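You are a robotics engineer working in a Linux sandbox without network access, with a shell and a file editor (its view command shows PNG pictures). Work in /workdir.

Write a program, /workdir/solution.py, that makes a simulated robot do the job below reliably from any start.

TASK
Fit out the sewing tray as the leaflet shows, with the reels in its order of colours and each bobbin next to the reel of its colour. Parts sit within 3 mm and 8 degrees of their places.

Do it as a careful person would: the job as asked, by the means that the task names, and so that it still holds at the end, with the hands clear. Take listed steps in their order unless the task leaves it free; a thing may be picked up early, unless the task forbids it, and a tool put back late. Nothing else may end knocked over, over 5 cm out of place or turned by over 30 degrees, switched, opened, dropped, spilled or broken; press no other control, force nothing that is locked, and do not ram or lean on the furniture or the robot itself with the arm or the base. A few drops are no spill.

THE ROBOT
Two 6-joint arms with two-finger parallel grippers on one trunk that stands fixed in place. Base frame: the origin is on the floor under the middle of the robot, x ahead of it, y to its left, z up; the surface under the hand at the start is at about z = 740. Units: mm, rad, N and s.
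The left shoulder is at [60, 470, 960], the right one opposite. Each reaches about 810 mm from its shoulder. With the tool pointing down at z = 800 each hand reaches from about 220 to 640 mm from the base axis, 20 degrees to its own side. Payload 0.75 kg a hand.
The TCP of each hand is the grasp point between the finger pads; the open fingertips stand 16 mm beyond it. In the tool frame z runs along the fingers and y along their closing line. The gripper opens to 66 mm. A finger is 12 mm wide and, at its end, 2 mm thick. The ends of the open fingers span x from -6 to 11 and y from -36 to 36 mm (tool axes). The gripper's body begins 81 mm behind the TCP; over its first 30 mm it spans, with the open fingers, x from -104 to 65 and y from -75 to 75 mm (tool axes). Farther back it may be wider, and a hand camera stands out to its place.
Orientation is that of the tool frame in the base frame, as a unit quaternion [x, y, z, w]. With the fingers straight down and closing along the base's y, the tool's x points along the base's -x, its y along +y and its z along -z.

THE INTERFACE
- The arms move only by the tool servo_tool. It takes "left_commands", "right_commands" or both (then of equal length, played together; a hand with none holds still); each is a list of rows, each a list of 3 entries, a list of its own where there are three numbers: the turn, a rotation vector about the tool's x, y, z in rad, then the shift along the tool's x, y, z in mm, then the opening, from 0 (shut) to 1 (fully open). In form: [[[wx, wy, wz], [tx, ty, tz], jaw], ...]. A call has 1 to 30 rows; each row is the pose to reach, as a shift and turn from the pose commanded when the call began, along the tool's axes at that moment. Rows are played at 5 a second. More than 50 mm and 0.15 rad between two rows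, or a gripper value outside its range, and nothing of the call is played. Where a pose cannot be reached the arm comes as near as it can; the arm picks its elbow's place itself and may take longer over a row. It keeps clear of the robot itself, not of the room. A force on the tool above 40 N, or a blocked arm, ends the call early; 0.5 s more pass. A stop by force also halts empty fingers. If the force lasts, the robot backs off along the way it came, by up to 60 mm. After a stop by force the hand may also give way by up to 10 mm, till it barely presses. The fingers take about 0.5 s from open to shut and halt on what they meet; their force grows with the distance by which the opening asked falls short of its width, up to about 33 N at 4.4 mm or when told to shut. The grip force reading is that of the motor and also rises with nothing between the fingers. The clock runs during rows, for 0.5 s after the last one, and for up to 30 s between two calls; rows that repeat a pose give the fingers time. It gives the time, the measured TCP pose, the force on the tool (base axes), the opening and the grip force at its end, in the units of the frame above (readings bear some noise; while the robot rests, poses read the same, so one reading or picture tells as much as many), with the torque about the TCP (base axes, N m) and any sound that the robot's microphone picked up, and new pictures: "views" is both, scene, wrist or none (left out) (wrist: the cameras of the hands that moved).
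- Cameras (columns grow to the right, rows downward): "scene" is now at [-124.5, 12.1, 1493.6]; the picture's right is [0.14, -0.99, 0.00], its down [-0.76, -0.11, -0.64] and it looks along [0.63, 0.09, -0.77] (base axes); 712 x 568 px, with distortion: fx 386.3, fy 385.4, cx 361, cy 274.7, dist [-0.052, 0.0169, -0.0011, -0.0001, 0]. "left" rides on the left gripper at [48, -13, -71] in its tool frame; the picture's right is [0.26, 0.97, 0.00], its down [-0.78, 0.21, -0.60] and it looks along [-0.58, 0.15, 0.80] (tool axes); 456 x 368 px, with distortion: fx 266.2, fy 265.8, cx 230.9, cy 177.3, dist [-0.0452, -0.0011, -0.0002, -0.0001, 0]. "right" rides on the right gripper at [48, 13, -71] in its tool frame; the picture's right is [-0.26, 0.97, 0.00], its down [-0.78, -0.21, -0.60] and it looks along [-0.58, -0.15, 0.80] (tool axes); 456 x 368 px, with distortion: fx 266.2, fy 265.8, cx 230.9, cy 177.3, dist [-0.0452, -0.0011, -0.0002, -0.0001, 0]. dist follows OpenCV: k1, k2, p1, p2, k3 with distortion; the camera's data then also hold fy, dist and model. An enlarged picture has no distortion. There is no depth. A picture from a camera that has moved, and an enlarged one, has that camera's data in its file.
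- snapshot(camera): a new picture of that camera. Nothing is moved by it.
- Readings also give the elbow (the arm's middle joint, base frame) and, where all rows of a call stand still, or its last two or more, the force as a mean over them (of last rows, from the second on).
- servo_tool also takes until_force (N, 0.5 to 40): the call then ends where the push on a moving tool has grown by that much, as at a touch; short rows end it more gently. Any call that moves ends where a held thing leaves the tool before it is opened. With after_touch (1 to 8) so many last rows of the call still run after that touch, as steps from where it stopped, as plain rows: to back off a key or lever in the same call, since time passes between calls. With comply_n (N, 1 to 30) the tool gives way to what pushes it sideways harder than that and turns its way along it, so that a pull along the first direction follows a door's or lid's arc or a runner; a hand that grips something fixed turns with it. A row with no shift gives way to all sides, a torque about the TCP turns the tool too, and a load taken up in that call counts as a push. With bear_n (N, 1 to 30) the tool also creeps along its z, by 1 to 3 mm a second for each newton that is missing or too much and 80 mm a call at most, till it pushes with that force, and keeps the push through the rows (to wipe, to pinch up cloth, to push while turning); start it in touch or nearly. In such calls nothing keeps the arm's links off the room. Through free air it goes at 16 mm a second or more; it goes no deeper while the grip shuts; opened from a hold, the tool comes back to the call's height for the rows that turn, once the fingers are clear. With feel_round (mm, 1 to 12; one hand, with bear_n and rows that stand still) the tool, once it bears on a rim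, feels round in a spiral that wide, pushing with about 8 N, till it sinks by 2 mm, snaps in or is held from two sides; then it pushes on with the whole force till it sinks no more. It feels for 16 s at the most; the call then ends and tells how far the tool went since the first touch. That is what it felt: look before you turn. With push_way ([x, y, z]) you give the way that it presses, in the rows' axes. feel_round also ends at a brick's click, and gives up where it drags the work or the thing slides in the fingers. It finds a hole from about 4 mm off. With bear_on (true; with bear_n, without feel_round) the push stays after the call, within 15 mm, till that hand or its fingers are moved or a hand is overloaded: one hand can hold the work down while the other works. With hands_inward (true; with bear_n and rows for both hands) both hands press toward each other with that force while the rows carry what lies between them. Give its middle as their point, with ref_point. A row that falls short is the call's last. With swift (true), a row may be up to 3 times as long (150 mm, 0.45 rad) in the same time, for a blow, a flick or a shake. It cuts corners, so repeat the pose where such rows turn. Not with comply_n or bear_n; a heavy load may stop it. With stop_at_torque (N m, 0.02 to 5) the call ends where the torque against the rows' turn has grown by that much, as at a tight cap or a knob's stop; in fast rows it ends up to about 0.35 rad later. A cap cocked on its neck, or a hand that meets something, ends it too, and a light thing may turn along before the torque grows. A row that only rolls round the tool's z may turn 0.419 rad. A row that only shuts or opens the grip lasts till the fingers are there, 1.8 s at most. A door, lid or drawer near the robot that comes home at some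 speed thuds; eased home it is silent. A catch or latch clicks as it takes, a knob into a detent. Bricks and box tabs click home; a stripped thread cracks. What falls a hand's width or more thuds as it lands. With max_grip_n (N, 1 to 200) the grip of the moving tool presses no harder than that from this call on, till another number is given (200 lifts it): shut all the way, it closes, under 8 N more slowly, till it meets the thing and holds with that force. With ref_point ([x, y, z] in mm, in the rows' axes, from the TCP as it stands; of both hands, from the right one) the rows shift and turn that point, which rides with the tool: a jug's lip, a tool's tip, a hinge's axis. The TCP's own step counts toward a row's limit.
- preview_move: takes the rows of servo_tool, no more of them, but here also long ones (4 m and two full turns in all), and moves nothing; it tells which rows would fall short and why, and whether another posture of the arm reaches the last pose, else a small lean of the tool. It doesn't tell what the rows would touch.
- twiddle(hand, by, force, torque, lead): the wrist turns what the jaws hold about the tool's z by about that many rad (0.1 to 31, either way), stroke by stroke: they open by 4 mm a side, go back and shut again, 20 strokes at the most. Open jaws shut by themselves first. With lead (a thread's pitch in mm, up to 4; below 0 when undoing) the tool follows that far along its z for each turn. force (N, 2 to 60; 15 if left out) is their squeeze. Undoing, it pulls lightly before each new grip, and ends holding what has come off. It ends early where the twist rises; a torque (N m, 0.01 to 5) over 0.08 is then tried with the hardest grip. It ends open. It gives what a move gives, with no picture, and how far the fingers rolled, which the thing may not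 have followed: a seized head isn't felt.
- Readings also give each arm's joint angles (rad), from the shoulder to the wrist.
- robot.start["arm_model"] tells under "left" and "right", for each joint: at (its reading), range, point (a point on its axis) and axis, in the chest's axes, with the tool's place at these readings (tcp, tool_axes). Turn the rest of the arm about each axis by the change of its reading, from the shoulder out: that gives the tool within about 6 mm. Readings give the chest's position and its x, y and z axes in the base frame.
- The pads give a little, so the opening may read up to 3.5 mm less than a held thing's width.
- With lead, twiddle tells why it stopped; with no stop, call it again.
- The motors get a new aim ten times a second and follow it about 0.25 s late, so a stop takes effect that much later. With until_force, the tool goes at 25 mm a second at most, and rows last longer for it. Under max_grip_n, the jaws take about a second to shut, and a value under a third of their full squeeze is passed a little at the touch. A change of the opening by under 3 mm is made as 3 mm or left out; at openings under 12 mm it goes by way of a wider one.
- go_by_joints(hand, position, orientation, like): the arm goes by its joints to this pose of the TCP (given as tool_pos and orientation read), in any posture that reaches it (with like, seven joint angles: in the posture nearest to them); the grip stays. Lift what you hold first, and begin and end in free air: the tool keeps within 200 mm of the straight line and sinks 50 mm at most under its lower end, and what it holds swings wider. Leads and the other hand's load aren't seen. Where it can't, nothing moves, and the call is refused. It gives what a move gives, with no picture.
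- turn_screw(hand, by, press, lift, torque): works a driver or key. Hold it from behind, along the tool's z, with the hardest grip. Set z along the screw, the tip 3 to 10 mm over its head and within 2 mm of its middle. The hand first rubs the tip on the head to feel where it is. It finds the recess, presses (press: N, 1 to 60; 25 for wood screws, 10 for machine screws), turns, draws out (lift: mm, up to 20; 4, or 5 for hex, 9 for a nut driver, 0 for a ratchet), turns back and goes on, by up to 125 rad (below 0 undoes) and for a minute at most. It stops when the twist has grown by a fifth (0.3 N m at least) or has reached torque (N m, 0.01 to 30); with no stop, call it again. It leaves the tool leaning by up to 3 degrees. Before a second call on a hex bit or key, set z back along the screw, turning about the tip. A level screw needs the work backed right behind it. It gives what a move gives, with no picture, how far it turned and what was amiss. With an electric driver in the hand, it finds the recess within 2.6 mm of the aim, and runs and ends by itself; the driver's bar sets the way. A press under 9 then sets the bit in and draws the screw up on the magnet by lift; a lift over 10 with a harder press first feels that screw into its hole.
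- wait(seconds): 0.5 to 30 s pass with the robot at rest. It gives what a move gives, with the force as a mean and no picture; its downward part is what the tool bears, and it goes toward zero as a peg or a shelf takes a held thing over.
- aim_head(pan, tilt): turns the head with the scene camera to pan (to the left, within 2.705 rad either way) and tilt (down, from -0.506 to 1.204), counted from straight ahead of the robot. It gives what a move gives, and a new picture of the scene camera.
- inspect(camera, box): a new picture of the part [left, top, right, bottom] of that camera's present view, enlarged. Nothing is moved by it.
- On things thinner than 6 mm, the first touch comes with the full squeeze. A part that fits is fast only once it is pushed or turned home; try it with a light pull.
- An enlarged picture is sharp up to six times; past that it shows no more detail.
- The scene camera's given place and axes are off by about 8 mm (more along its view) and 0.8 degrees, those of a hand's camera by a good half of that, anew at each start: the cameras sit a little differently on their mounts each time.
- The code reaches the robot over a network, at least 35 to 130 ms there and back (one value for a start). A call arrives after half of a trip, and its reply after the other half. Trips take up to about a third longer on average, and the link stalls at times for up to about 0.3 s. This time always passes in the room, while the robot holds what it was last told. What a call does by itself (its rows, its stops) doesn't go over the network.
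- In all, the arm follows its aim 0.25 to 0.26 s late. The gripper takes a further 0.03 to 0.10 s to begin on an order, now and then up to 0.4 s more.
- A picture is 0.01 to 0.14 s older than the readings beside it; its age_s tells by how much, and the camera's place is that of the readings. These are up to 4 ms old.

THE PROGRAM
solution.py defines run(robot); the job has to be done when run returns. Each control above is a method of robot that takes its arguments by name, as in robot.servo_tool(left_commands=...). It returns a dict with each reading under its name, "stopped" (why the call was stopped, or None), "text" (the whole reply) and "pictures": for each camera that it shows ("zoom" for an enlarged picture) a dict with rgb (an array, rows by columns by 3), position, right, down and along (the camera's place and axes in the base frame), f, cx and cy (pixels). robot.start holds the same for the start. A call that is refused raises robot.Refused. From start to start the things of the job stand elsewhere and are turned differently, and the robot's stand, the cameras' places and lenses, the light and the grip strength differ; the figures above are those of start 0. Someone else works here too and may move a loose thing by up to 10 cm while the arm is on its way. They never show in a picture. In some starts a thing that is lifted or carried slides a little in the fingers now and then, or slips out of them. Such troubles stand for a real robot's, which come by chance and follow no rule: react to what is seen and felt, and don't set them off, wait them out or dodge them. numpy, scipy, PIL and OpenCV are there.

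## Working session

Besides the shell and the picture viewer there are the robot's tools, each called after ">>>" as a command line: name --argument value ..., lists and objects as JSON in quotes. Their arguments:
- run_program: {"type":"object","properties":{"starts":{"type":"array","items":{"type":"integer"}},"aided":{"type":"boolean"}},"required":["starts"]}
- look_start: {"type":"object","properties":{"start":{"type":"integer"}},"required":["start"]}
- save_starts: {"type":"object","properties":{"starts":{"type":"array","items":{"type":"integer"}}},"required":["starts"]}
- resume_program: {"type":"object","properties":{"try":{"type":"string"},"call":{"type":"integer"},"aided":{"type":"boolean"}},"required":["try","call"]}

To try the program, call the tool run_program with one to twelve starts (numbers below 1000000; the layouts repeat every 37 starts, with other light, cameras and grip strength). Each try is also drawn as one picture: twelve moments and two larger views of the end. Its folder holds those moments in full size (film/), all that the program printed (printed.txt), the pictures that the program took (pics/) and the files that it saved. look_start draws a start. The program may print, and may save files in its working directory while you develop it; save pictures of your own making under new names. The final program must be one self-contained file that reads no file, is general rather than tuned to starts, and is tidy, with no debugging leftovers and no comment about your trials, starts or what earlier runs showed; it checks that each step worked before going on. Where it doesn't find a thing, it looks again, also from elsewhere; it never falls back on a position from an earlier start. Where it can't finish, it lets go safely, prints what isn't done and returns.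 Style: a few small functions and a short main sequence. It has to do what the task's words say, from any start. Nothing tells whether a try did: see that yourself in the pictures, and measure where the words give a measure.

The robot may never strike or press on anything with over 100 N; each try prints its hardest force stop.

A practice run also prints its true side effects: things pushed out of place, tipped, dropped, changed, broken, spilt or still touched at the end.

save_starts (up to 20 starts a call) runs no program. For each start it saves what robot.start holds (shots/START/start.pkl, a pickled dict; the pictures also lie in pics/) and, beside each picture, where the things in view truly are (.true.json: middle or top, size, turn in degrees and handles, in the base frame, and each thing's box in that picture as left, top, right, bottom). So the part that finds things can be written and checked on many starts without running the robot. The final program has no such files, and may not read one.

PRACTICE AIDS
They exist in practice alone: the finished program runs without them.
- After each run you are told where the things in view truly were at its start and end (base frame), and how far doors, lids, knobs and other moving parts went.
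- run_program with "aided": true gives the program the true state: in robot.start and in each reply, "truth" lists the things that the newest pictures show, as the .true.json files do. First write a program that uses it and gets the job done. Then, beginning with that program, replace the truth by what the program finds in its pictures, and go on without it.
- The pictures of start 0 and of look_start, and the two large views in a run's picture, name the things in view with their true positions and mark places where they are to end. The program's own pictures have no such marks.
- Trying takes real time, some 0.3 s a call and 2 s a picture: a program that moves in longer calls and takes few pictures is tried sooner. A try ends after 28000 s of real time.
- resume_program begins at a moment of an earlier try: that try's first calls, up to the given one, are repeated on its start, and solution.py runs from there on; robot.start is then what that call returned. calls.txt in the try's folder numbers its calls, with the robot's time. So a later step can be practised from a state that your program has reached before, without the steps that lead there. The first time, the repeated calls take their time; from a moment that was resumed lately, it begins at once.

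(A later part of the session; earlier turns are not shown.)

```bash
cd /workdir && cat src/50_finding.py src/55_table.py src/60_arm.py
```

```text
# ---------------------------------------------------------------- finding things with the head camera

def panorama(robot, f=1250):
    """One sharp picture of the table, joined from enlarged pieces of the head camera's view."""
    whole = View(robot.aim_head(pan=0.0, tilt=0.8)['pictures']['scene'])
    view, piece = copy.copy(whole), whole.size * whole.f / f - 4
    view.f, view.size, view.middle = f, whole.size * (3, 2), whole.size * (1.5, 1) - (0, 0.03 * f)

    def warped(image, source, flags=cv2.INTER_LINEAR):
        zoom = f / source.f
        return cv2.warpAffine(image, np.c_[np.eye(2) * zoom, view.middle - zoom * source.middle],
                              tuple(map(int, view.size)), flags=flags)

    coarse = warped(whole.rgb, whole)
    view.rgb = coarse.copy()
    for place in itertools.product((-1, 0, 1), (-0.5, 0.5)):
        centre = whole.middle + piece * place + (0, 0.03 * whole.f)
        frame = [int(edge) for edge in np.r_[centre - piece / 2 - 2, centre + piece / 2 + 3]]
        tile = View(robot.inspect(camera='scene', box=frame)['pictures']['zoom'])
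        inside = warped(np.ones(tile.rgb.shape[:2], np.float32), tile) > 0.999
        sharp = warped(tile.rgb, tile)[inside]
        view.rgb[inside] = sharp * coarse[inside].mean(0, float) / sharp.mean(0, float)
    return view


def shrunk(view, factor):
    small = copy.copy(view)
    small.size, small.f, small.middle = view.size // factor, view.f / factor, (view.middle + 0.5) / factor - 0.5
    width, height = small.size
    small.rgb = cv2.resize(view.rgb[:height * factor, :width * factor], (width, height), interpolation=cv2.INTER_AREA)
    small.kept = {}
    return small


def window_of(view, bodies):
    """The corners of the part of the picture that the bodies can cover."""
    pixels = view.project(np.concatenate([body.corners() for body in bodies]))
    return np.floor(pixels.min(0)).astype(int), np.ceil(pixels.max(0)).astype(int) + 1


def sketch(view, bodies, low, high):
    """The tones that the model has in a part of the picture, and which body is seen there."""
    grid = np.stack(np.meshgrid(*map(np.arange, low, high)), -1)
    _, colour, which = cast(view, grid.reshape(-1, 2), bodies)
    return view.expects(colour).reshape(*grid.shape[:2], 3), which.reshape(grid.shape[:2])


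def cut(image, low, high):
    """A part of an image; what lies outside it is zero."""
    shift = np.array([[1, 0, -low[0]], [0, 1, -low[1]]], float)
    return cv2.warpAffine(image, shift, tuple(map(int, high - low)), flags=cv2.INTER_NEAREST)


def turned(T, angle, about):
    """A pose turned about the vertical through a point."""
    return pose(about, (0, 0, angle)) @ pose(-np.asarray(about)) @ T


def on_table(body, shift, turn):
    """The stiffness of a body that can only slide and turn about the vertical."""
    axes = np.kron(np.eye(2), body.pose[:3, :3])
    return axes.T @ stiffness((shift, shift, 0), (0, 0, turn)) @ axes


class Finder:
    """Explains a picture of the whole table thing by thing. A group is a body and what rides on it."""

    def __init__(self, view):
        self.view, self.known = view, []
        grid = np.stack(np.meshgrid(np.linspace(270, 700, 30), np.linspace(-500, 500, 60), TABLE), -1)
        view.gain = np.median(sample(view.rgb, view.project(grid[:, :, 0])), (0, 1)) / COLOURS['table']
        self.levels = {factor: shrunk(view, factor) for factor in (2, 4, 8)}
        self.seen = {factor: tones(level.rgb / view.gain) for factor, level in self.levels.items()}
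        self.unexplained = {factor: dot(seen, seen) for factor, seen in self.seen.items()}

    def keep_to_table(self):
        """Takes all that lies beyond the table's edges as explained."""
        bare = cv2.erode((norm(self.seen[8], axis=2) < 0.2).astype(np.uint8), np.ones((3, 3)))
        patches = cv2.findContours(bare, cv2.RETR_EXTERNAL, cv2.CHAIN_APPROX_SIMPLE)[0]
        outline = np.concatenate([patch for patch in patches if cv2.contourArea(patch) > 1500])
        top = cv2.fillConvexPoly(np.zeros(bare.shape, np.float32), cv2.convexHull(outline), 1)
        for image in self.unexplained.values():
            image *= cv2.resize(top, image.shape[::-1])

    def accept(self, group):
        self.known += group
        for (factor, level), body in itertools.product(self.levels.items(), group):
            low, high = (corner.clip(0, level.size) for corner in window_of(level, [body]))
            if (high > low).all():
                expected, _ = sketch(level, self.known, low, high)
                window = np.s_[low[1]:high[1], low[0]:high[0]]
                left = self.seen[factor][window] - expected
                self.unexplained[factor][window] = np.minimum(self.unexplained[factor][window], dot(left, left))

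    def guesses(self, group, rests, spots):
        """The poses near some spots at which the group's colours would explain most, best first."""
        body, found = group[0], []
        factor = 8 if body.reach > 60 else 4 if body.reach > 20 else 2
        level = self.levels[factor]
        for spot, rest in itertools.product(spots, rests):
            body.pose = upright(*spot) @ rest
            centre, (low, high) = body.centre(), window_of(level, group)
            around = level.project(centre + 70 * np.array([(1, 1, 0), (-1, 1, 0), (1, -1, 0), (-1, -1, 0)]))
            reach = np.abs(around - level.project(centre)).max(0).astype(int)
            there, free = (cut(image[factor], low - reach, high + reach) for image in (self.seen, self.unexplained))
            if (free > 0.1).sum() < 0.08 * np.prod(high - low):
                continue
            expected, which = sketch(level, group, low, high)
            mask, energy = (which >= 0).astype(np.float32), (expected ** 2).sum() + 1e-6
            misfit = (cv2.matchTemplate(dot(there, there), mask, cv2.TM_CCORR) + energy
                      - 2 * cv2.matchTemplate(there, expected, cv2.TM_CCORR))
            score = (np.minimum(cv2.matchTemplate(free, mask, cv2.TM_CCORR), energy) - misfit) / energy
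            shift = np.unravel_index(score.argmax(), score.shape)[::-1] - reach
            found.append((score.max(), pose(level.on_level(level.project(centre) + shift, centre[2]) - centre) @ body.pose))
        chosen = []
        for score, at in sorted(found, key=lambda f: -f[0]):
            if score > -0.1 and sum(norm(apply(at, body.middle) - apply(c, body.middle)) < 15 for c in chosen) < 2:
                chosen.append(at)
        return chosen

    def likeness(self, group, others):
        """How well the colours fit where the group stands, from 0 to 1."""
        factor = 4 if group[0].reach > 60 else 2
        low, high = window_of(self.levels[factor], group)
        expected, which = sketch(self.levels[factor], group + others, low, high)
        own = (which >= 0) & (which < len(group))
        off = (cut(self.seen[factor], low, high) - expected)[own]
        return max(0, 1 - (off ** 2).sum() / ((expected[own] ** 2).sum() + 1e-6)) * own.any()

    def settle(self, group, at):
        """Fits the group near a guess; gives its merit and pose."""
        body, scene = group[0], group + self.known
        body.pose = at
        search(self.levels[2], [body], scene, 7, mover=body)
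        centre = body.centre()
        body.pose = pose(self.view.on_level(self.view.project(centre), apply(at, body.middle)[2]) - centre) @ body.pose
        radii = (10, 6, 4, 3) if body.reach > 35 else (5, 3)
        result = fit(self.view, [body], scene, [FAST, on_table(body, 12, 0.1)], radii)
        return result.support[0] * np.sqrt(self.likeness(group, self.known)), body.pose

    def merit(self, body, scene, freedom):
        """How well a body is seen where it is thought to be."""
        known = body.local
        support = fit(self.view, [body], scene, [FAST, freedom], (3, 2.5)).support[0]
        merit, body.local = support * np.sqrt(self.likeness([body], [b for b in scene if b is not body])), known
        return merit

    def find(self, group, rests, spots, turns=1, enough=0.6):
        """Searches the table for a group, trying so many turns of each guess; gives the best merit and pose."""
        best = 0, None
        for guess in self.guesses(group, rests, spots)[:8]:
            centre = apply(guess, group[0].middle)
            tries = [self.settle(group, turned(guess, 2 * np.pi * i / turns, centre)) for i in range(turns)]
            best = max([best] + tries, key=lambda f: f[0])
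            if best[0] > enough:
                break
        return best

    def place(self, group, rests, spots, turns=1, enough=0.6):
        """Finds a group and takes it as explained."""
        merit, at = self.find(group, rests, spots, turns, enough)
        if merit < 0.5 * enough:
            raise Trouble(f'the {group[0].name} is not to be seen')
        group[0].pose = at
        self.accept(group)
# ---------------------------------------------------------------- what stands on the table

def yaws(count, span=np.pi):
    return [upright(0, 0, 0, span * i / count) for i in range(count)]


def grid(xs, half):
    return list(itertools.product(xs, range(-half, half + 1, 130)))


EVERYWHERE = grid(range(250, 900, 130), 650)
TRUNK = Body('trunk', [box((-200, 195), (-600, 600), (0, 860), 'finger')], np.eye(4))


def colour_order(view, leaflet):
    """The threads in the order in which the leaflet's view from above shows reels and bobbins."""
    ring = 3.3 * np.array([(0, np.cos(a), np.sin(a)) for a in np.arange(8) * np.pi / 4])
    spots = np.array([[(0, -70 - 15.1 * i, s) for s in (58, 31)] for i in range(5)])
    points = (spots[:, :, None] + ring).reshape(5, -1, 3)
    inks, best = unit(tones(0.7 * np.array([COLOURS[t] for t in THREADS])) - tones(COLOURS['steel'] / 2)), (-9, None)
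    for shift in itertools.product([0], range(-4, 5, 2), range(-4, 5, 2)):
        seen = np.median(sample(view.softened(0.7)[1], view.project(apply(leaflet.pose, points + shift))), axis=1)
        fits = (seen - tones(COLOURS['steel'] / 2)) @ inks.T
        best = max([best] + [(fits[range(5), order].sum(), order) for order in itertools.permutations(range(5))])
    return [THREADS[i] for i in best[1]]


class Table:
    """The tray, its parts in the leaflet's order and what else stands about, each where it was last seen."""

    def __init__(self, view):
        self.tray, self.rack = Body('tray', tray_solids()), Body('rack', rack_solids(), np.eye(4))
        self.leaflet = Body('leaflet', leaflet_solids())
        self.tape = Body('tape', [box((-10, 10), (-500, 500), (0, 0.05), 'tape')])
        self.aim_camera(view)
        finder = Finder(view)
        finder.accept([self.tray])
        finder.place([self.tape], yaws(1), grid([240], 130), enough=0.3)
        self.find_leaflet(finder)
        finder.keep_to_table()
        dividers, order = make_dividers(self.tray), colour_order(view, self.leaflet)
        for divider, y in zip(dividers, (40, 0, -40)):
            divider.pose = pose((0, y, 5))
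            divider.ride(self.rack)
        finder.place([self.rack] + dividers, yaws(36, 2 * np.pi), grid([300, 430], 260))
        self.parts = (dividers + [make_reel(thread, self.tray, i) for i, thread in enumerate(order)]
                      + [make_rail(self.tray)] + [make_bobbin(thread, self.tray, i) for i, thread in enumerate(order)]
                      + make_tubs(self.tray) + make_stand(self.tray))
        self.bodies = [self.tray, self.rack, self.leaflet, self.tape] + self.parts
        for part in sorted(self.parts[3:], key=lambda p: -p.reach):
            finder.place([part], part.headings(), EVERYWHERE, 4 if part.sides == 1 else 1)
        loose = [self.tray, self.rack] + self.parts[3:]
        fit(view, loose, self.bodies, [stiffness(4, 0.006)] + [on_table(body, 5, 0.03) for body in loose], (3, 2.5))
        self.camera = view.pose

    def aim_camera(self, view):
        """Finds the tray, and by its known size on the table where the head camera truly is."""
        tray, given = self.tray, view.pose
        Finder(view).place([tray], yaws(18), grid([400, 530, 660], 260), turns=2, enough=0.4)
        found = []
        for at in (tray.pose, stepped(tray.pose, np.r_[np.zeros(5), np.pi])):
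            view.pose, tray.pose = given, at
            result = fit(view, [tray], [tray], [stiffness((6, 6, 12), 0.012), on_table(tray, 20, 0.05)], (8, 6, 4, 3))
            found.append((result.support[0], view.pose, tray.pose))
        _, view.pose, tray.pose = max(found, key=lambda f: f[0])

    def find_leaflet(self, finder):
        """Finds the leaflet by its edges, since its paper may look like the wall."""
        leaflet, scene, guesses, found = self.leaflet, [self.leaflet] + finder.known, [], []
        for spot, yaw in itertools.product(grid([690, 770], 260), (-0.12, -0.04, 0.04, 0.12)):
            leaflet.pose = upright(*spot, TABLE, yaw) @ pose(turn=(0, 0.51, 0))
            guesses.append((search(finder.levels[4], [leaflet], scene, 21, mover=leaflet), leaflet.pose))
        for _, at in sorted(guesses, key=lambda f: -f[0])[:6]:
            foot = finder.view.on_level(finder.view.project(at[:3, 3]), TABLE)
            finder.settle([leaflet], pose(foot - at[:3, 3]) @ at)
            found.append((fit(finder.view, [leaflet], scene, [FAST, on_table(leaflet, 5, 0.03)], (3,)).support[0], leaflet.pose))
        support, leaflet.pose = max(found, key=lambda f: f[0])
        if support < 0.25:
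            raise Trouble('the leaflet is not to be seen')
        finder.accept([leaflet])

    def group(self, body):
        return [body] + [other for other in self.bodies if other.rides_on(body)]

    def others(self, part):
        """What the hand and this part must keep clear of."""
        return [body for body in self.bodies if body not in self.group(part) and body is not self.tape] + [TRUNK]

    def pinned(self, body):
        """Whether a body cannot move against the tray."""
        return body is self.tray or body.rides_on(self.tray) and body.play < 1

    def freedom(self, body):
        """The stiffness with which a picture may correct a body's pose."""
        if body is self.tray:
            return FAST
        if body.rides_on(self.tray):
            return on_table(body, 0.1 + 0.35 * body.play, 0.008 * body.play)
        return on_table(body, 2, 0.015)

    def update(self, view):
        """Checks each thing against a new picture from the head, and searches for those that are not there."""
        view.pose = self.camera
        finder = Finder(view)
        finder.accept([self.tape, self.leaflet])
        finder.keep_to_table()
        for base in (self.tray, self.rack):
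            group, known = self.group(base), base.pose
            found = [finder.settle(group, known)]
            if found[0][0] < 0.35:
                rests = [upright(0, 0, 0, yaw_of(known) + turn) for turn in np.arange(-0.9, 0.91, 0.15)]
                found.append(finder.find(group, rests, known[:2, 3] + 90 * np.array(grid((-130, 0, 130), 130)) / 130))
            base.pose = max(found, key=lambda f: f[0])[1]
            finder.accept([base])
        about = sorted((part for part in self.parts if not isinstance(part.carrier, View)), key=lambda part: -part.reach)
        doubtful = [part for part in about if part.lost or not self.confirms(finder, part)]
        finder.accept([part for part in about if part not in doubtful])
        for part in doubtful:
            known = part.carrier, part.local
            there = not part.lost and presence(finder.levels[2], part, self.bodies) > 0
            part.lose()
            merit, at = finder.find([part], part.headings(), EVERYWHERE, 4 if part.sides == 1 else 1)
            if merit > 0.3 or there:
                (part.carrier, part.local), part.lost = (None, at) if merit > 0.3 else known, False
                finder.accept([part])
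            else:
                part.lose()

    def confirms(self, finder, part):
        """Whether a picture from the head shows a part where it is thought to be."""
        if part.rides_on(self.tray):
            return presence(finder.levels[2], part, self.bodies) > -0.1
        return finder.merit(part, self.bodies, self.freedom(part)) > 0.3
# ---------------------------------------------------------------- moving an arm

OPEN = 66.0
SAG = np.array([0, -24, -11, 1, -4, -1]) * 1e-3
FRICTION = np.array([2, 18, 10, 1, 1, 1]) * 1e-3
RUN_UP = np.array([8, 30, 50, 6, -80, 6]) * 1e-3


class Arm:
    """Moves an arm through postures, leading each joint by as much as its sag and friction hold it back."""

    def __init__(self, robot, side):
        self.robot, self.side, self.opening, self.sag, self.eagerness = robot, side, OPEN, SAG.copy(), 0.9
        self.q = read_joints(robot.start, side)
        self.note(robot.start)
        self.slacken()
        self.aim, self.adrift = self.q, True

    def note(self, reply):
        self.reply, self.q, self.width = reply, read_joints(reply, self.side), reply[self.side + '_width']

    def slacken(self):
        """Lets the next move begin where the arm is, with no joint pushing either way."""
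        self.asked, self.lead = self.q, np.zeros(6)

    def rows_to(self, aims):
        """The aims with so many between them that no row is too long."""
        rows = [self.aim]
        for aim in aims:
            rates = [jacobian(self.side, q) @ (aim - rows[-1]) for q in (rows[-1], aim)]
            count = max(max(norm(rate[:3]) / 36, norm(rate[3:]) / 0.1) for rate in rates)
            rows += list(np.linspace(rows[-1], aim, int(max(count, np.abs(aim - rows[-1]).max() / 0.1)) + 2)[1:])
        return rows[1:]

    def play(self, aims):
        rows = self.rows_to(aims)
        for some in np.array_split(rows, len(rows) // 28 + 1):
            steps = [twist(inverse(forward(self.side, self.aim)) @ forward(self.side, row)) for row in some]
            commands = [[step[3:].tolist(), step[:3].tolist(), self.opening / OPEN] for step in steps]
            self.note(self.robot.servo_tool(**{self.side + '_commands': commands}, views='none'))
            self.aim = some[-1]
            short = next((why for key, why in self.reply.items() if 'out of reach' in key), None)
            astray = np.abs(self.aim - self.sag - self.q).max() > 0.12 and 'it did not follow its command'
            if self.reply['stopped'] or short or astray:
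                self.slacken()
                self.aim, self.adrift = self.q + self.sag, True
                raise Trouble(f'the arm stopped: {self.reply["stopped"] or short or astray}')

    def follow(self, postures):
        aims = []
        for q in postures:
            self.asked, self.lead = q, (self.lead + 2.5 * (q - self.asked)).clip(-FRICTION, FRICTION)
            aims.append(q + self.sag + self.lead)
        self.play(aims + aims[-1:] * 2)

    def swoop(self, start, descent):
        """Runs up to a descent with each joint turning always the same way, so that the miss tells the sag."""
        top = (descent[0] - RUN_UP).clip(JOINT_LOW - 0.08, JOINT_HIGH + 0.03)
        self.follow([start, top, *np.linspace(top, descent[0], 6), *descent[1:]])
        self.sag += self.eagerness * (self.asked - self.q).clip(-0.015, 0.015)
        self.eagerness = max(0.6 * self.eagerness, 0.4)

    def set_jaws(self, opening):
        self.opening = opening
        self.follow([self.asked])

    def resync(self, q):
        """Goes through free air to a posture, in a way that tells again what pose the robot is commanded to."""
        tool = forward(self.side, q + SAG)
        try:
            self.note(self.robot.go_by_joints(hand=self.side, position=tool[:3, 3].tolist(),
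                                              orientation=Rotation.from_matrix(tool[:3, :3]).as_quat().tolist()))
        except self.robot.Refused:
            return
        self.slacken()
        self.sag, self.adrift = SAG.copy(), bool(self.reply['stopped'])
        self.aim = (self.q if self.adrift else q) + SAG
```

```bash
cd /workdir && cat src/65_hand.py src/70_planning.py
```

```text
# ---------------------------------------------------------------- where a hand truly is

PAD = np.array([2.8, 0, 11.0])
FINGER = ((16.7, (-2.1, 7.8), (0, 1.7)), (-30, (-18.5, 17.3), (4.4, 21.8)),
          (-45, (-21, 21), (4, 34)), (-81, (-25, 25), (4, 40)))
SLIDES = np.array([pose((x, 0, z), (0, turn, 0)) for x in np.linspace(-12, 12, 17) for z in np.linspace(-9, 15, 17)
                   for turn in np.linspace(-0.3, 0.3, 17)])
PIVOT = upright(500, 0)
PLAY = np.r_[1.2, 1.2, 1.2, 0.005, 0.005, 0.005] ** 2


def finger_solids(sign):
    return [Hull([(x, sign * y, z) for z, xs, ys in ends for x in xs for y in ys], 'finger')
            for ends in zip(FINGER, FINGER[1:])]


def adjoint(T):
    """Takes a twist in the frame of T to the frame that T is given in."""
    R = T[:3, :3]
    return np.block([[R, np.cross(T[:3, 3], R.T).T], [np.zeros((3, 3)), R]])


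class Hand(Arm):
    """An arm that learns from its camera how far its readings are off.

    The errors are the place of the arm's base, an offset for each joint, and a rest that changes with the posture.
    """

    def __init__(self, robot, side):
        self.errors = np.zeros(18)
        self.spread = np.diag(np.r_[np.r_[8, 8, 2, 0.004, 0.004, 0.012, 0.02, 0.012, 0.012, 0.045, 0.035, 0.045] ** 2, PLAY])
        self.view, self.held = View(robot.start['pictures'][side]), None
        self.mount = inverse(read_pose(robot.start, side)) @ self.view.pose
        self.fingers = [Body('finger', finger_solids(sign), np.eye(4)) for sign in (-1, 1)]
        super().__init__(robot, side)
        self.find_mount()

    def note(self, reply):
        before = self.q
        super().note(reply)
        kept = np.exp(-norm(self.q - before) / 0.6 - 0.003)
        fading = np.r_[np.ones(12), np.full(6, kept)]
        self.errors *= fading
        self.spread = self.spread * np.outer(fading, fading) + np.diag(np.r_[np.zeros(12), (1 - kept ** 2) * PLAY])
        self.view.pose = self.tool() @ self.mount
        self.picture = reply.get('pictures', {}).get(self.side)
        self.show_fingers()

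    def play(self, aims):
        try:
            super().play(aims)
        finally:
            if self.held and self.width < 0.45 * self.held.width:
                self.let_go().lose()
                raise Trouble('it slipped out of the fingers')

    def doubt(self, shift):
        """Allows for the tray, against which the errors are reckoned, having moved by about so much."""
        self.spread[[0, 1, 5], [0, 1, 5]] += (shift * np.array([1, 1, 0.004])) ** 2

    def show_fingers(self):
        for finger, sign in zip(self.fingers, (-1, 1)):
            finger.carrier, finger.local = self.view, inverse(self.mount) @ pose((0, sign * self.width / 2, 0))

    def base(self):
        return stepped(PIVOT, self.errors[:6]) @ inverse(PIVOT)

    def tool(self, q=None):
        """The tool's true pose at these readings, or now."""
        return stepped(self.base() @ forward(self.side, (self.q if q is None else q) + self.errors[6:12]), self.errors[12:])

    def joints(self, tools):
        """The readings at which the tool truly has these poses."""
        rest = inverse(stepped(np.eye(4), self.errors[12:]))
        return joints_for(self.side, inverse(self.base()) @ tools @ rest) - self.errors[6:12]

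    def find_mount(self):
        """Finds how the camera sits on the gripper from where it sees the fingers."""
        view, tool, given = self.view, self.tool(), self.view.pose
        view.gain = np.median(view.rgb[:view.size[1] // 2], (0, 1)) / COLOURS['table']
        for finger in self.fingers:
            finger.ride(None)
        search(view, self.fingers, self.fingers, 28, [np.r_[0, 0, z, 0, 0, 0] for z in range(-9, 10, 3)], slide=True)
        fit(view, self.fingers, self.fingers, [stiffness(3, 0.006), FAST, FAST], (8, 4, 3),
            means=[given] + [finger.pose for finger in self.fingers])
        self.mount = inverse(tool) @ view.pose
        self.show_fingers()

    def sensitivity(self):
        """The camera's twist for each of the errors."""
        rows = np.c_[adjoint(inverse(self.tool()) @ PIVOT), jacobian(self.side, self.q + self.errors[6:12]), np.eye(6)]
        return adjoint(inverse(self.mount)) @ rows

    def expose(self, table):
        """Brings the newest picture into the view; gives the scene that it should show."""
        if self.picture is None:
            self.picture = self.robot.snapshot(camera=self.side)['pictures'][self.side]
        self.view.show(self.picture)
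        scene = table.bodies + self.fingers
        match_gain(self.view, scene)
        return scene

    def look(self, table):
        """Corrects the hand's pose and the things in sight by a picture; gives the share of each that is seen."""
        view, scene, rows = self.view, self.expose(table), self.sensitivity()
        things = [body for body in table.bodies if body not in (table.tape, table.leaflet) and not body.rides_on(view)
                  and norm(body.centre() - self.tool()[:3, 3]) < 260 + body.reach / 2]
        things = [things[i] for i in np.unique(visible_edges(view, things, scene, 12).owner)] if things else []
        if not things:
            return {}
        expected, before = rows @ self.spread @ rows.T, [view.pose] + [body.pose for body in things]
        sigma = np.sqrt(expected.diagonal())
        radius = 3 * view.f * np.hypot(sigma[:2].max() / 150, sigma[3:5].max())
        if radius > 5:
            depths, rolls = ((-1.5, 0, 1.5) if sigma[2] > 3 else (0,)), (np.arange(-2, 2.1, 0.8) if sigma[5] > 0.015 else (0,))
            search(view, things, scene, min(radius + 4, 56), [sigma * (0, 0, z, 0, 0, a) for z in depths for a in rolls])
        priors = [np.linalg.inv(expected)] + [table.freedom(body) for body in things]
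        result = fit(view, things, scene, priors, (12, 8, 5, 3, 2.5) if radius > 16 else (7, 4, 2.5), before)
        trusted = result.support @ result.count > 8 and (result.support > 0.4) @ result.count > 0.25 * result.count.sum()
        for body, at, support in zip(things, before[1:], result.support):
            if support < 0.35 or not trusted or table.pinned(body):
                body.pose = at
        if trusted:
            gain = self.spread @ rows.T @ priors[0]
            self.errors += gain @ twist(inverse(before[0]) @ view.pose)
            self.spread += gain @ (np.linalg.inv(result.camera) - expected) @ gain.T
        view.pose = self.tool() @ self.mount
        return {body: support * trusted for body, support, count in zip(things, result.support, result.count) if count > 3}

    def take(self, part, grip):
        """Counts a part as held. The pads have set it square and in the middle between them."""
        pad = self.tool() @ pose(PAD)
        planned = inverse(grip @ pose(PAD))
        off = twist(inverse(pad) @ part.pose @ inverse(planned)) * (1, 0, 1, 0, 1, 0)
        part.pose = stepped(pad, off) @ planned
        part.ride(self.view)
        self.held, self.taken = part, part.local

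    def let_go(self):
        part, self.held = self.held, None
        part.ride(None)
        return part

    def look_at_held(self, table):
        """Corrects how the held part sits in the fingers; gives the share of it that is seen."""
        view, scene, part, pad = self.view, self.expose(table), self.held, self.tool() @ pose(PAD)
        to_pad = adjoint(inverse(pad) @ part.pose)

        def settle(mean, give):
            prior = to_pad.T @ stiffness((0.6 * give, 0.5, 0.5 * give), (0.008, 0.012 * give, 0.008)) @ to_pad
            return fit(view, [part], scene, [FAST, prior], (4, 2.5), [view.pose, mean], 4).support[0]

        support, firm = settle(view.pose @ self.taken, 1), part.local
        if support < 0.7:
            part.pose = best_pose(view, part, scene, pad @ SLIDES @ inverse(pad) @ part.pose)
            slid = settle(part.pose, 3)
            if slid > support + 0.12:
                support, firm, self.taken = slid, part.local, part.local
        part.local = firm
        return support

    def grip(self):
        """The tool's pose in the frame of the held part."""
        return inverse(self.held.pose) @ self.tool()

    def postures(self, tools):
        postures = self.joints(np.array(tools))
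        if joint_room(postures).min() < -0.06:
            raise Trouble('a pose is out of reach')
        return postures

    def plumb(self, tool, start, end):
        """The postures along the vertical through a pose, from one height over it to another."""
        return self.postures([raised(tool, h) for h in np.linspace(start, end, int(np.ceil(abs(end - start) / 8)) + 1)])

    def miss(self, target):
        """How far the fingertips, or the held part, are from where they would be at this pose."""
        points = apply(inverse(self.tool()), self.held.corners()) if self.held else PAD + np.diag((0, self.width / 2, 0))
        return norm((apply(self.tool(), points) - apply(target, points)) * (1, 1, 0.5), axis=1).max()
# ---------------------------------------------------------------- choosing hand, grip and way

HOVER = 82.0
TILTS = np.radians([-40, -35, -30, -25, -20, -10, 0, 10, 20, 25, 30, 35, 40, 45, 50, 55, 60])
TUCKED = np.array([0, 0, 1.7, 0, 1.2, 0])


def gripper_points(opening):
    """Points on the gripper's outside, and the room that each needs."""
    levels = [np.ravel([z, *xs, *ys]) for z, xs, ys in FINGER[::-1]]
    points = []
    for z in (16.7, 13, 9, 5, 0, -6, -13, -21, -30, -42, -55, -68):
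        _, x0, x1, y0, y1 = (np.interp(z, [level[0] for level in levels], column) for column in np.transpose(levels))
        outline = [(x, y1) for x in np.linspace(x0, x1, 4)] + [(x0, y0), (x1, y0)]
        points += [(x, sign * (opening / 2 + y), z) for x, y in outline for sign in (-1, 1)]
    blocks = (((-32, 32), (-75, 75), (-81, -81)), ((-104, -40), (-22, 22), (-125, -90)), ((40, 65), (-28, 28), (-81, -81)),
              ((57, 57), (-28, 28), (-66, -66)), ((-30, 30), (-30, 30), (-170, -170)))
    body = [point for block in blocks
            for point in itertools.product(*(np.linspace(a, b, int((b - a) / 20 + 1.9)) for a, b in block))]
    return np.array(points + body), np.r_[np.zeros(len(points)), np.full(len(body), 6.0)]


def gaps_at(tools, points, needs, bodies):
    """The least clearance of the points at each pose of the tool."""
    gaps = [(clearance(points @ some[:, :3, :3].transpose(0, 2, 1) + some[:, None, :3, 3], bodies) - needs).min(1)
            for some in np.array_split(tools, len(tools) // 1000 + 1)]
    return np.concatenate(gaps)


def grips_of(part):
    """The tool's poses in the part's frame at which it may be held, and how little each is liked."""
    closings = {ROUND: [0], 1: [0, np.pi] if part.width < 30 else np.arange(4) * np.pi / 2}.get(part.sides, [0, np.pi])
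    grips, costs = [], []
    for offset, closing, tilt in itertools.product(part.offsets, closings, TILTS):
        level = part.level + 5.7 * np.cos(tilt) + 5 * abs(np.sin(tilt))
        grips.append(pose((offset, 0, level), (0, 0, closing)) @ pose(turn=(0, np.pi - tilt, 0)) @ pose(-PAD))
        costs.append(1.5 * (tilt + 0.05) ** 2 + (offset / 50) ** 2)
    alone = Body(part.name, part.solids, upright(0, 0, 2 * TABLE))
    clear = gaps_at(alone.pose @ grips, *gripper_points(OPEN), [alone]) > 1
    return np.array(grips)[clear], np.array(costs)[clear]


def opening_for(part, gap):
    return min(max(part.width + 2 * gap, 14), OPEN)


def best_opening(table, part, tool):
    """The opening that leaves the fingers most room on both sides."""
    def room(opening):
        outside = gaps_at(tool[None], *gripper_points(opening), table.others(part))[0]
        return round(min(outside, (opening - part.width) / 2), 1)
    return max((opening_for(part, gap) for gap in (7, 6, 5, 4, 3, 2)), key=room)


def lift_for(part, at):
    """How far a part at this pose is lifted to be carried."""
    return max(TABLE + HOVER - apply(at, list(itertools.product(*zip(part.low, part.high))))[:, 2].min(), 40)


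def ratings(hand, part, at, grips, gap, bodies, slack=0.0):
    """For each grip the cost of holding the part at this pose, and the tool's pose that it is for."""
    tools = part.twins(at)[:, None] @ grips
    room = np.minimum(joint_room(hand.joints(tools)), joint_room(hand.joints(raised(tools, lift_for(part, at)))))
    room += 0.03 * slack
    fine, costs = room > 0, np.full(room.shape, np.inf)
    gaps = gaps_at(tools[fine], *gripper_points(opening_for(part, gap)), bodies) + slack
    costs[fine] = np.where(gaps > 0.5, 0.03 / (room[fine] + 0.015) + 3 / gaps.clip(0.1), np.inf)
    best = costs.argmin(0), np.arange(len(grips))
    return costs[best], tools[best]


@dataclass
class Leg:
    """One carry of a part: the tool's pose in the part's frame, and the spot it goes to if not to its seat."""
    cost: float
    hand: Hand
    grip: np.ndarray
    spot: np.ndarray = None


def free_spots(table, part):
    """Poses on the bare table, within reach, at which a part may be set down for a new grip."""
    spots = np.array(list(itertools.product(range(290, 620, 30), range(-300, 301, 30), [TABLE + 10])), float)
    outline = part.low + (part.high - part.low) * np.array(list(itertools.product(np.linspace(0, 1, 9), (0, 1), [0])))
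    headings = yaws(1) if part.sides == ROUND else yaws(12 // part.sides, 2 * np.pi / part.sides)
    found = []
    for heading in headings:
        points = spots[:, None] + apply(heading, outline) + 10 * UP
        room = clearance(points, table.others(part)).min(1) + 0.2 * clearance(spots + 50 * UP, table.others(part), 60)
        for side in (-1, 0, 1):
            merit = room - 0.03 * norm(spots[:, :2] - (330, 170 * side), axis=1)
            if room[merit.argmax()] > 22:
                found.append(upright(*spots[merit.argmax(), :2]) @ heading)
    return found


def plan(hands, table, part):
    """The next leg on the part's way to its seat: straight there, or to a spot from which it goes on."""
    (grips, dislike), bodies = grips_of(part), table.others(part)
    starts = [ratings(hand, part, part.pose, grips, 4.5, bodies) for hand in hands]
    ends = [ratings(hand, part, part.goal(), grips, 2, bodies) for hand in hands]

    def best_leg(firsts, seconds):
        costs = np.array([first[0] + second[0] + dislike for first, second in zip(firsts, seconds)])
        h, g = np.unravel_index(costs.argmin(), costs.shape)
        return Leg(costs[h, g], hands[h], inverse(part.pose) @ firsts[h][1][g])

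    best = best_leg(starts, ends)
    for spot in free_spots(table, part) if best.cost > 5 else ():
        stops = [ratings(hand, part, spot, grips, 4.5, bodies) for hand in hands]
        leg = best_leg(starts, stops)
        leg.cost, leg.spot = leg.cost + best_leg(stops, ends).cost + 1.5, spot
        best = min(best, leg, key=lambda option: option.cost)
    if np.isinf(best.cost):
        raise Trouble('no grip reaches it')
    return best


def gaps_along(hand, table, postures):
    """The clearance of the hand, with what it holds, in each of these postures."""
    points, needs = gripper_points(max(hand.opening, hand.width))
    if hand.held:
        load = apply(inverse(hand.grip()), hand.held.outline())
        points, needs = np.r_[points, load], np.r_[needs, np.zeros(len(load))]
    bodies = [body for body in table.bodies if not body.rides_on(hand.view)] + [TRUNK]
    return gaps_at(np.array([hand.tool(q) for q in postures]), points, needs, bodies)


def way_to(hand, table, q):
    """Postures from the present one to another, drawn in toward the shoulder as far as the things need."""
    share = np.linspace(0, 1, int(np.abs(q - hand.q).max() / 0.07) + 3)[:, None]
    line, found = hand.q + share * (q - hand.q), []
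    for tuck in (0, 0.1, 0.2, 0.35, 0.5, 0.75, 1):
        way = line + tuck * np.sin(np.pi * share).clip(0) ** 0.7 * (TUCKED - line) * (0, 1, 1, 1, 1, 0)
        gaps = gaps_along(hand, table, way)
        found.append((gaps.min(), way[1:]))
        if gaps.min() > min(gaps[0], gaps[-1]) - 1:
            break
    return max(found, key=lambda f: f[0])[1]


def descent_to(hand, table, tool):
    """The shortest straight descent to a pose that a slanting run-up can lead to without touching anything."""
    for height in range(0, 60, 6):
        descent = hand.plumb(tool, height, 0)
        gaps = gaps_along(hand, table, descent[0] - np.outer((0, 0.12, 0.25, 0.4, 0.6, 0.8, 1), RUN_UP))
        if gaps.min() > min(gaps[0], 3.5) - 0.2 and gaps[-3:].min() > 5:
            break
    return descent


def vantage(hand, table, tool, lift):
    """A posture over a pose of the tool from which the camera sees what the fingers hold there."""
    back = -1.3 * lift * tool[:3, 2] * (1, 1, 0) * (tool[2, 0] < 0)
    for share in (1, 0.6, 0.3):
        q = hand.joints(pose(share * back) @ raised(tool, lift))
        if joint_room(q) > 0 and gaps_along(hand, table, [q])[0] > 12:
            return q
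    return hand.postures(raised(tool, lift))
```

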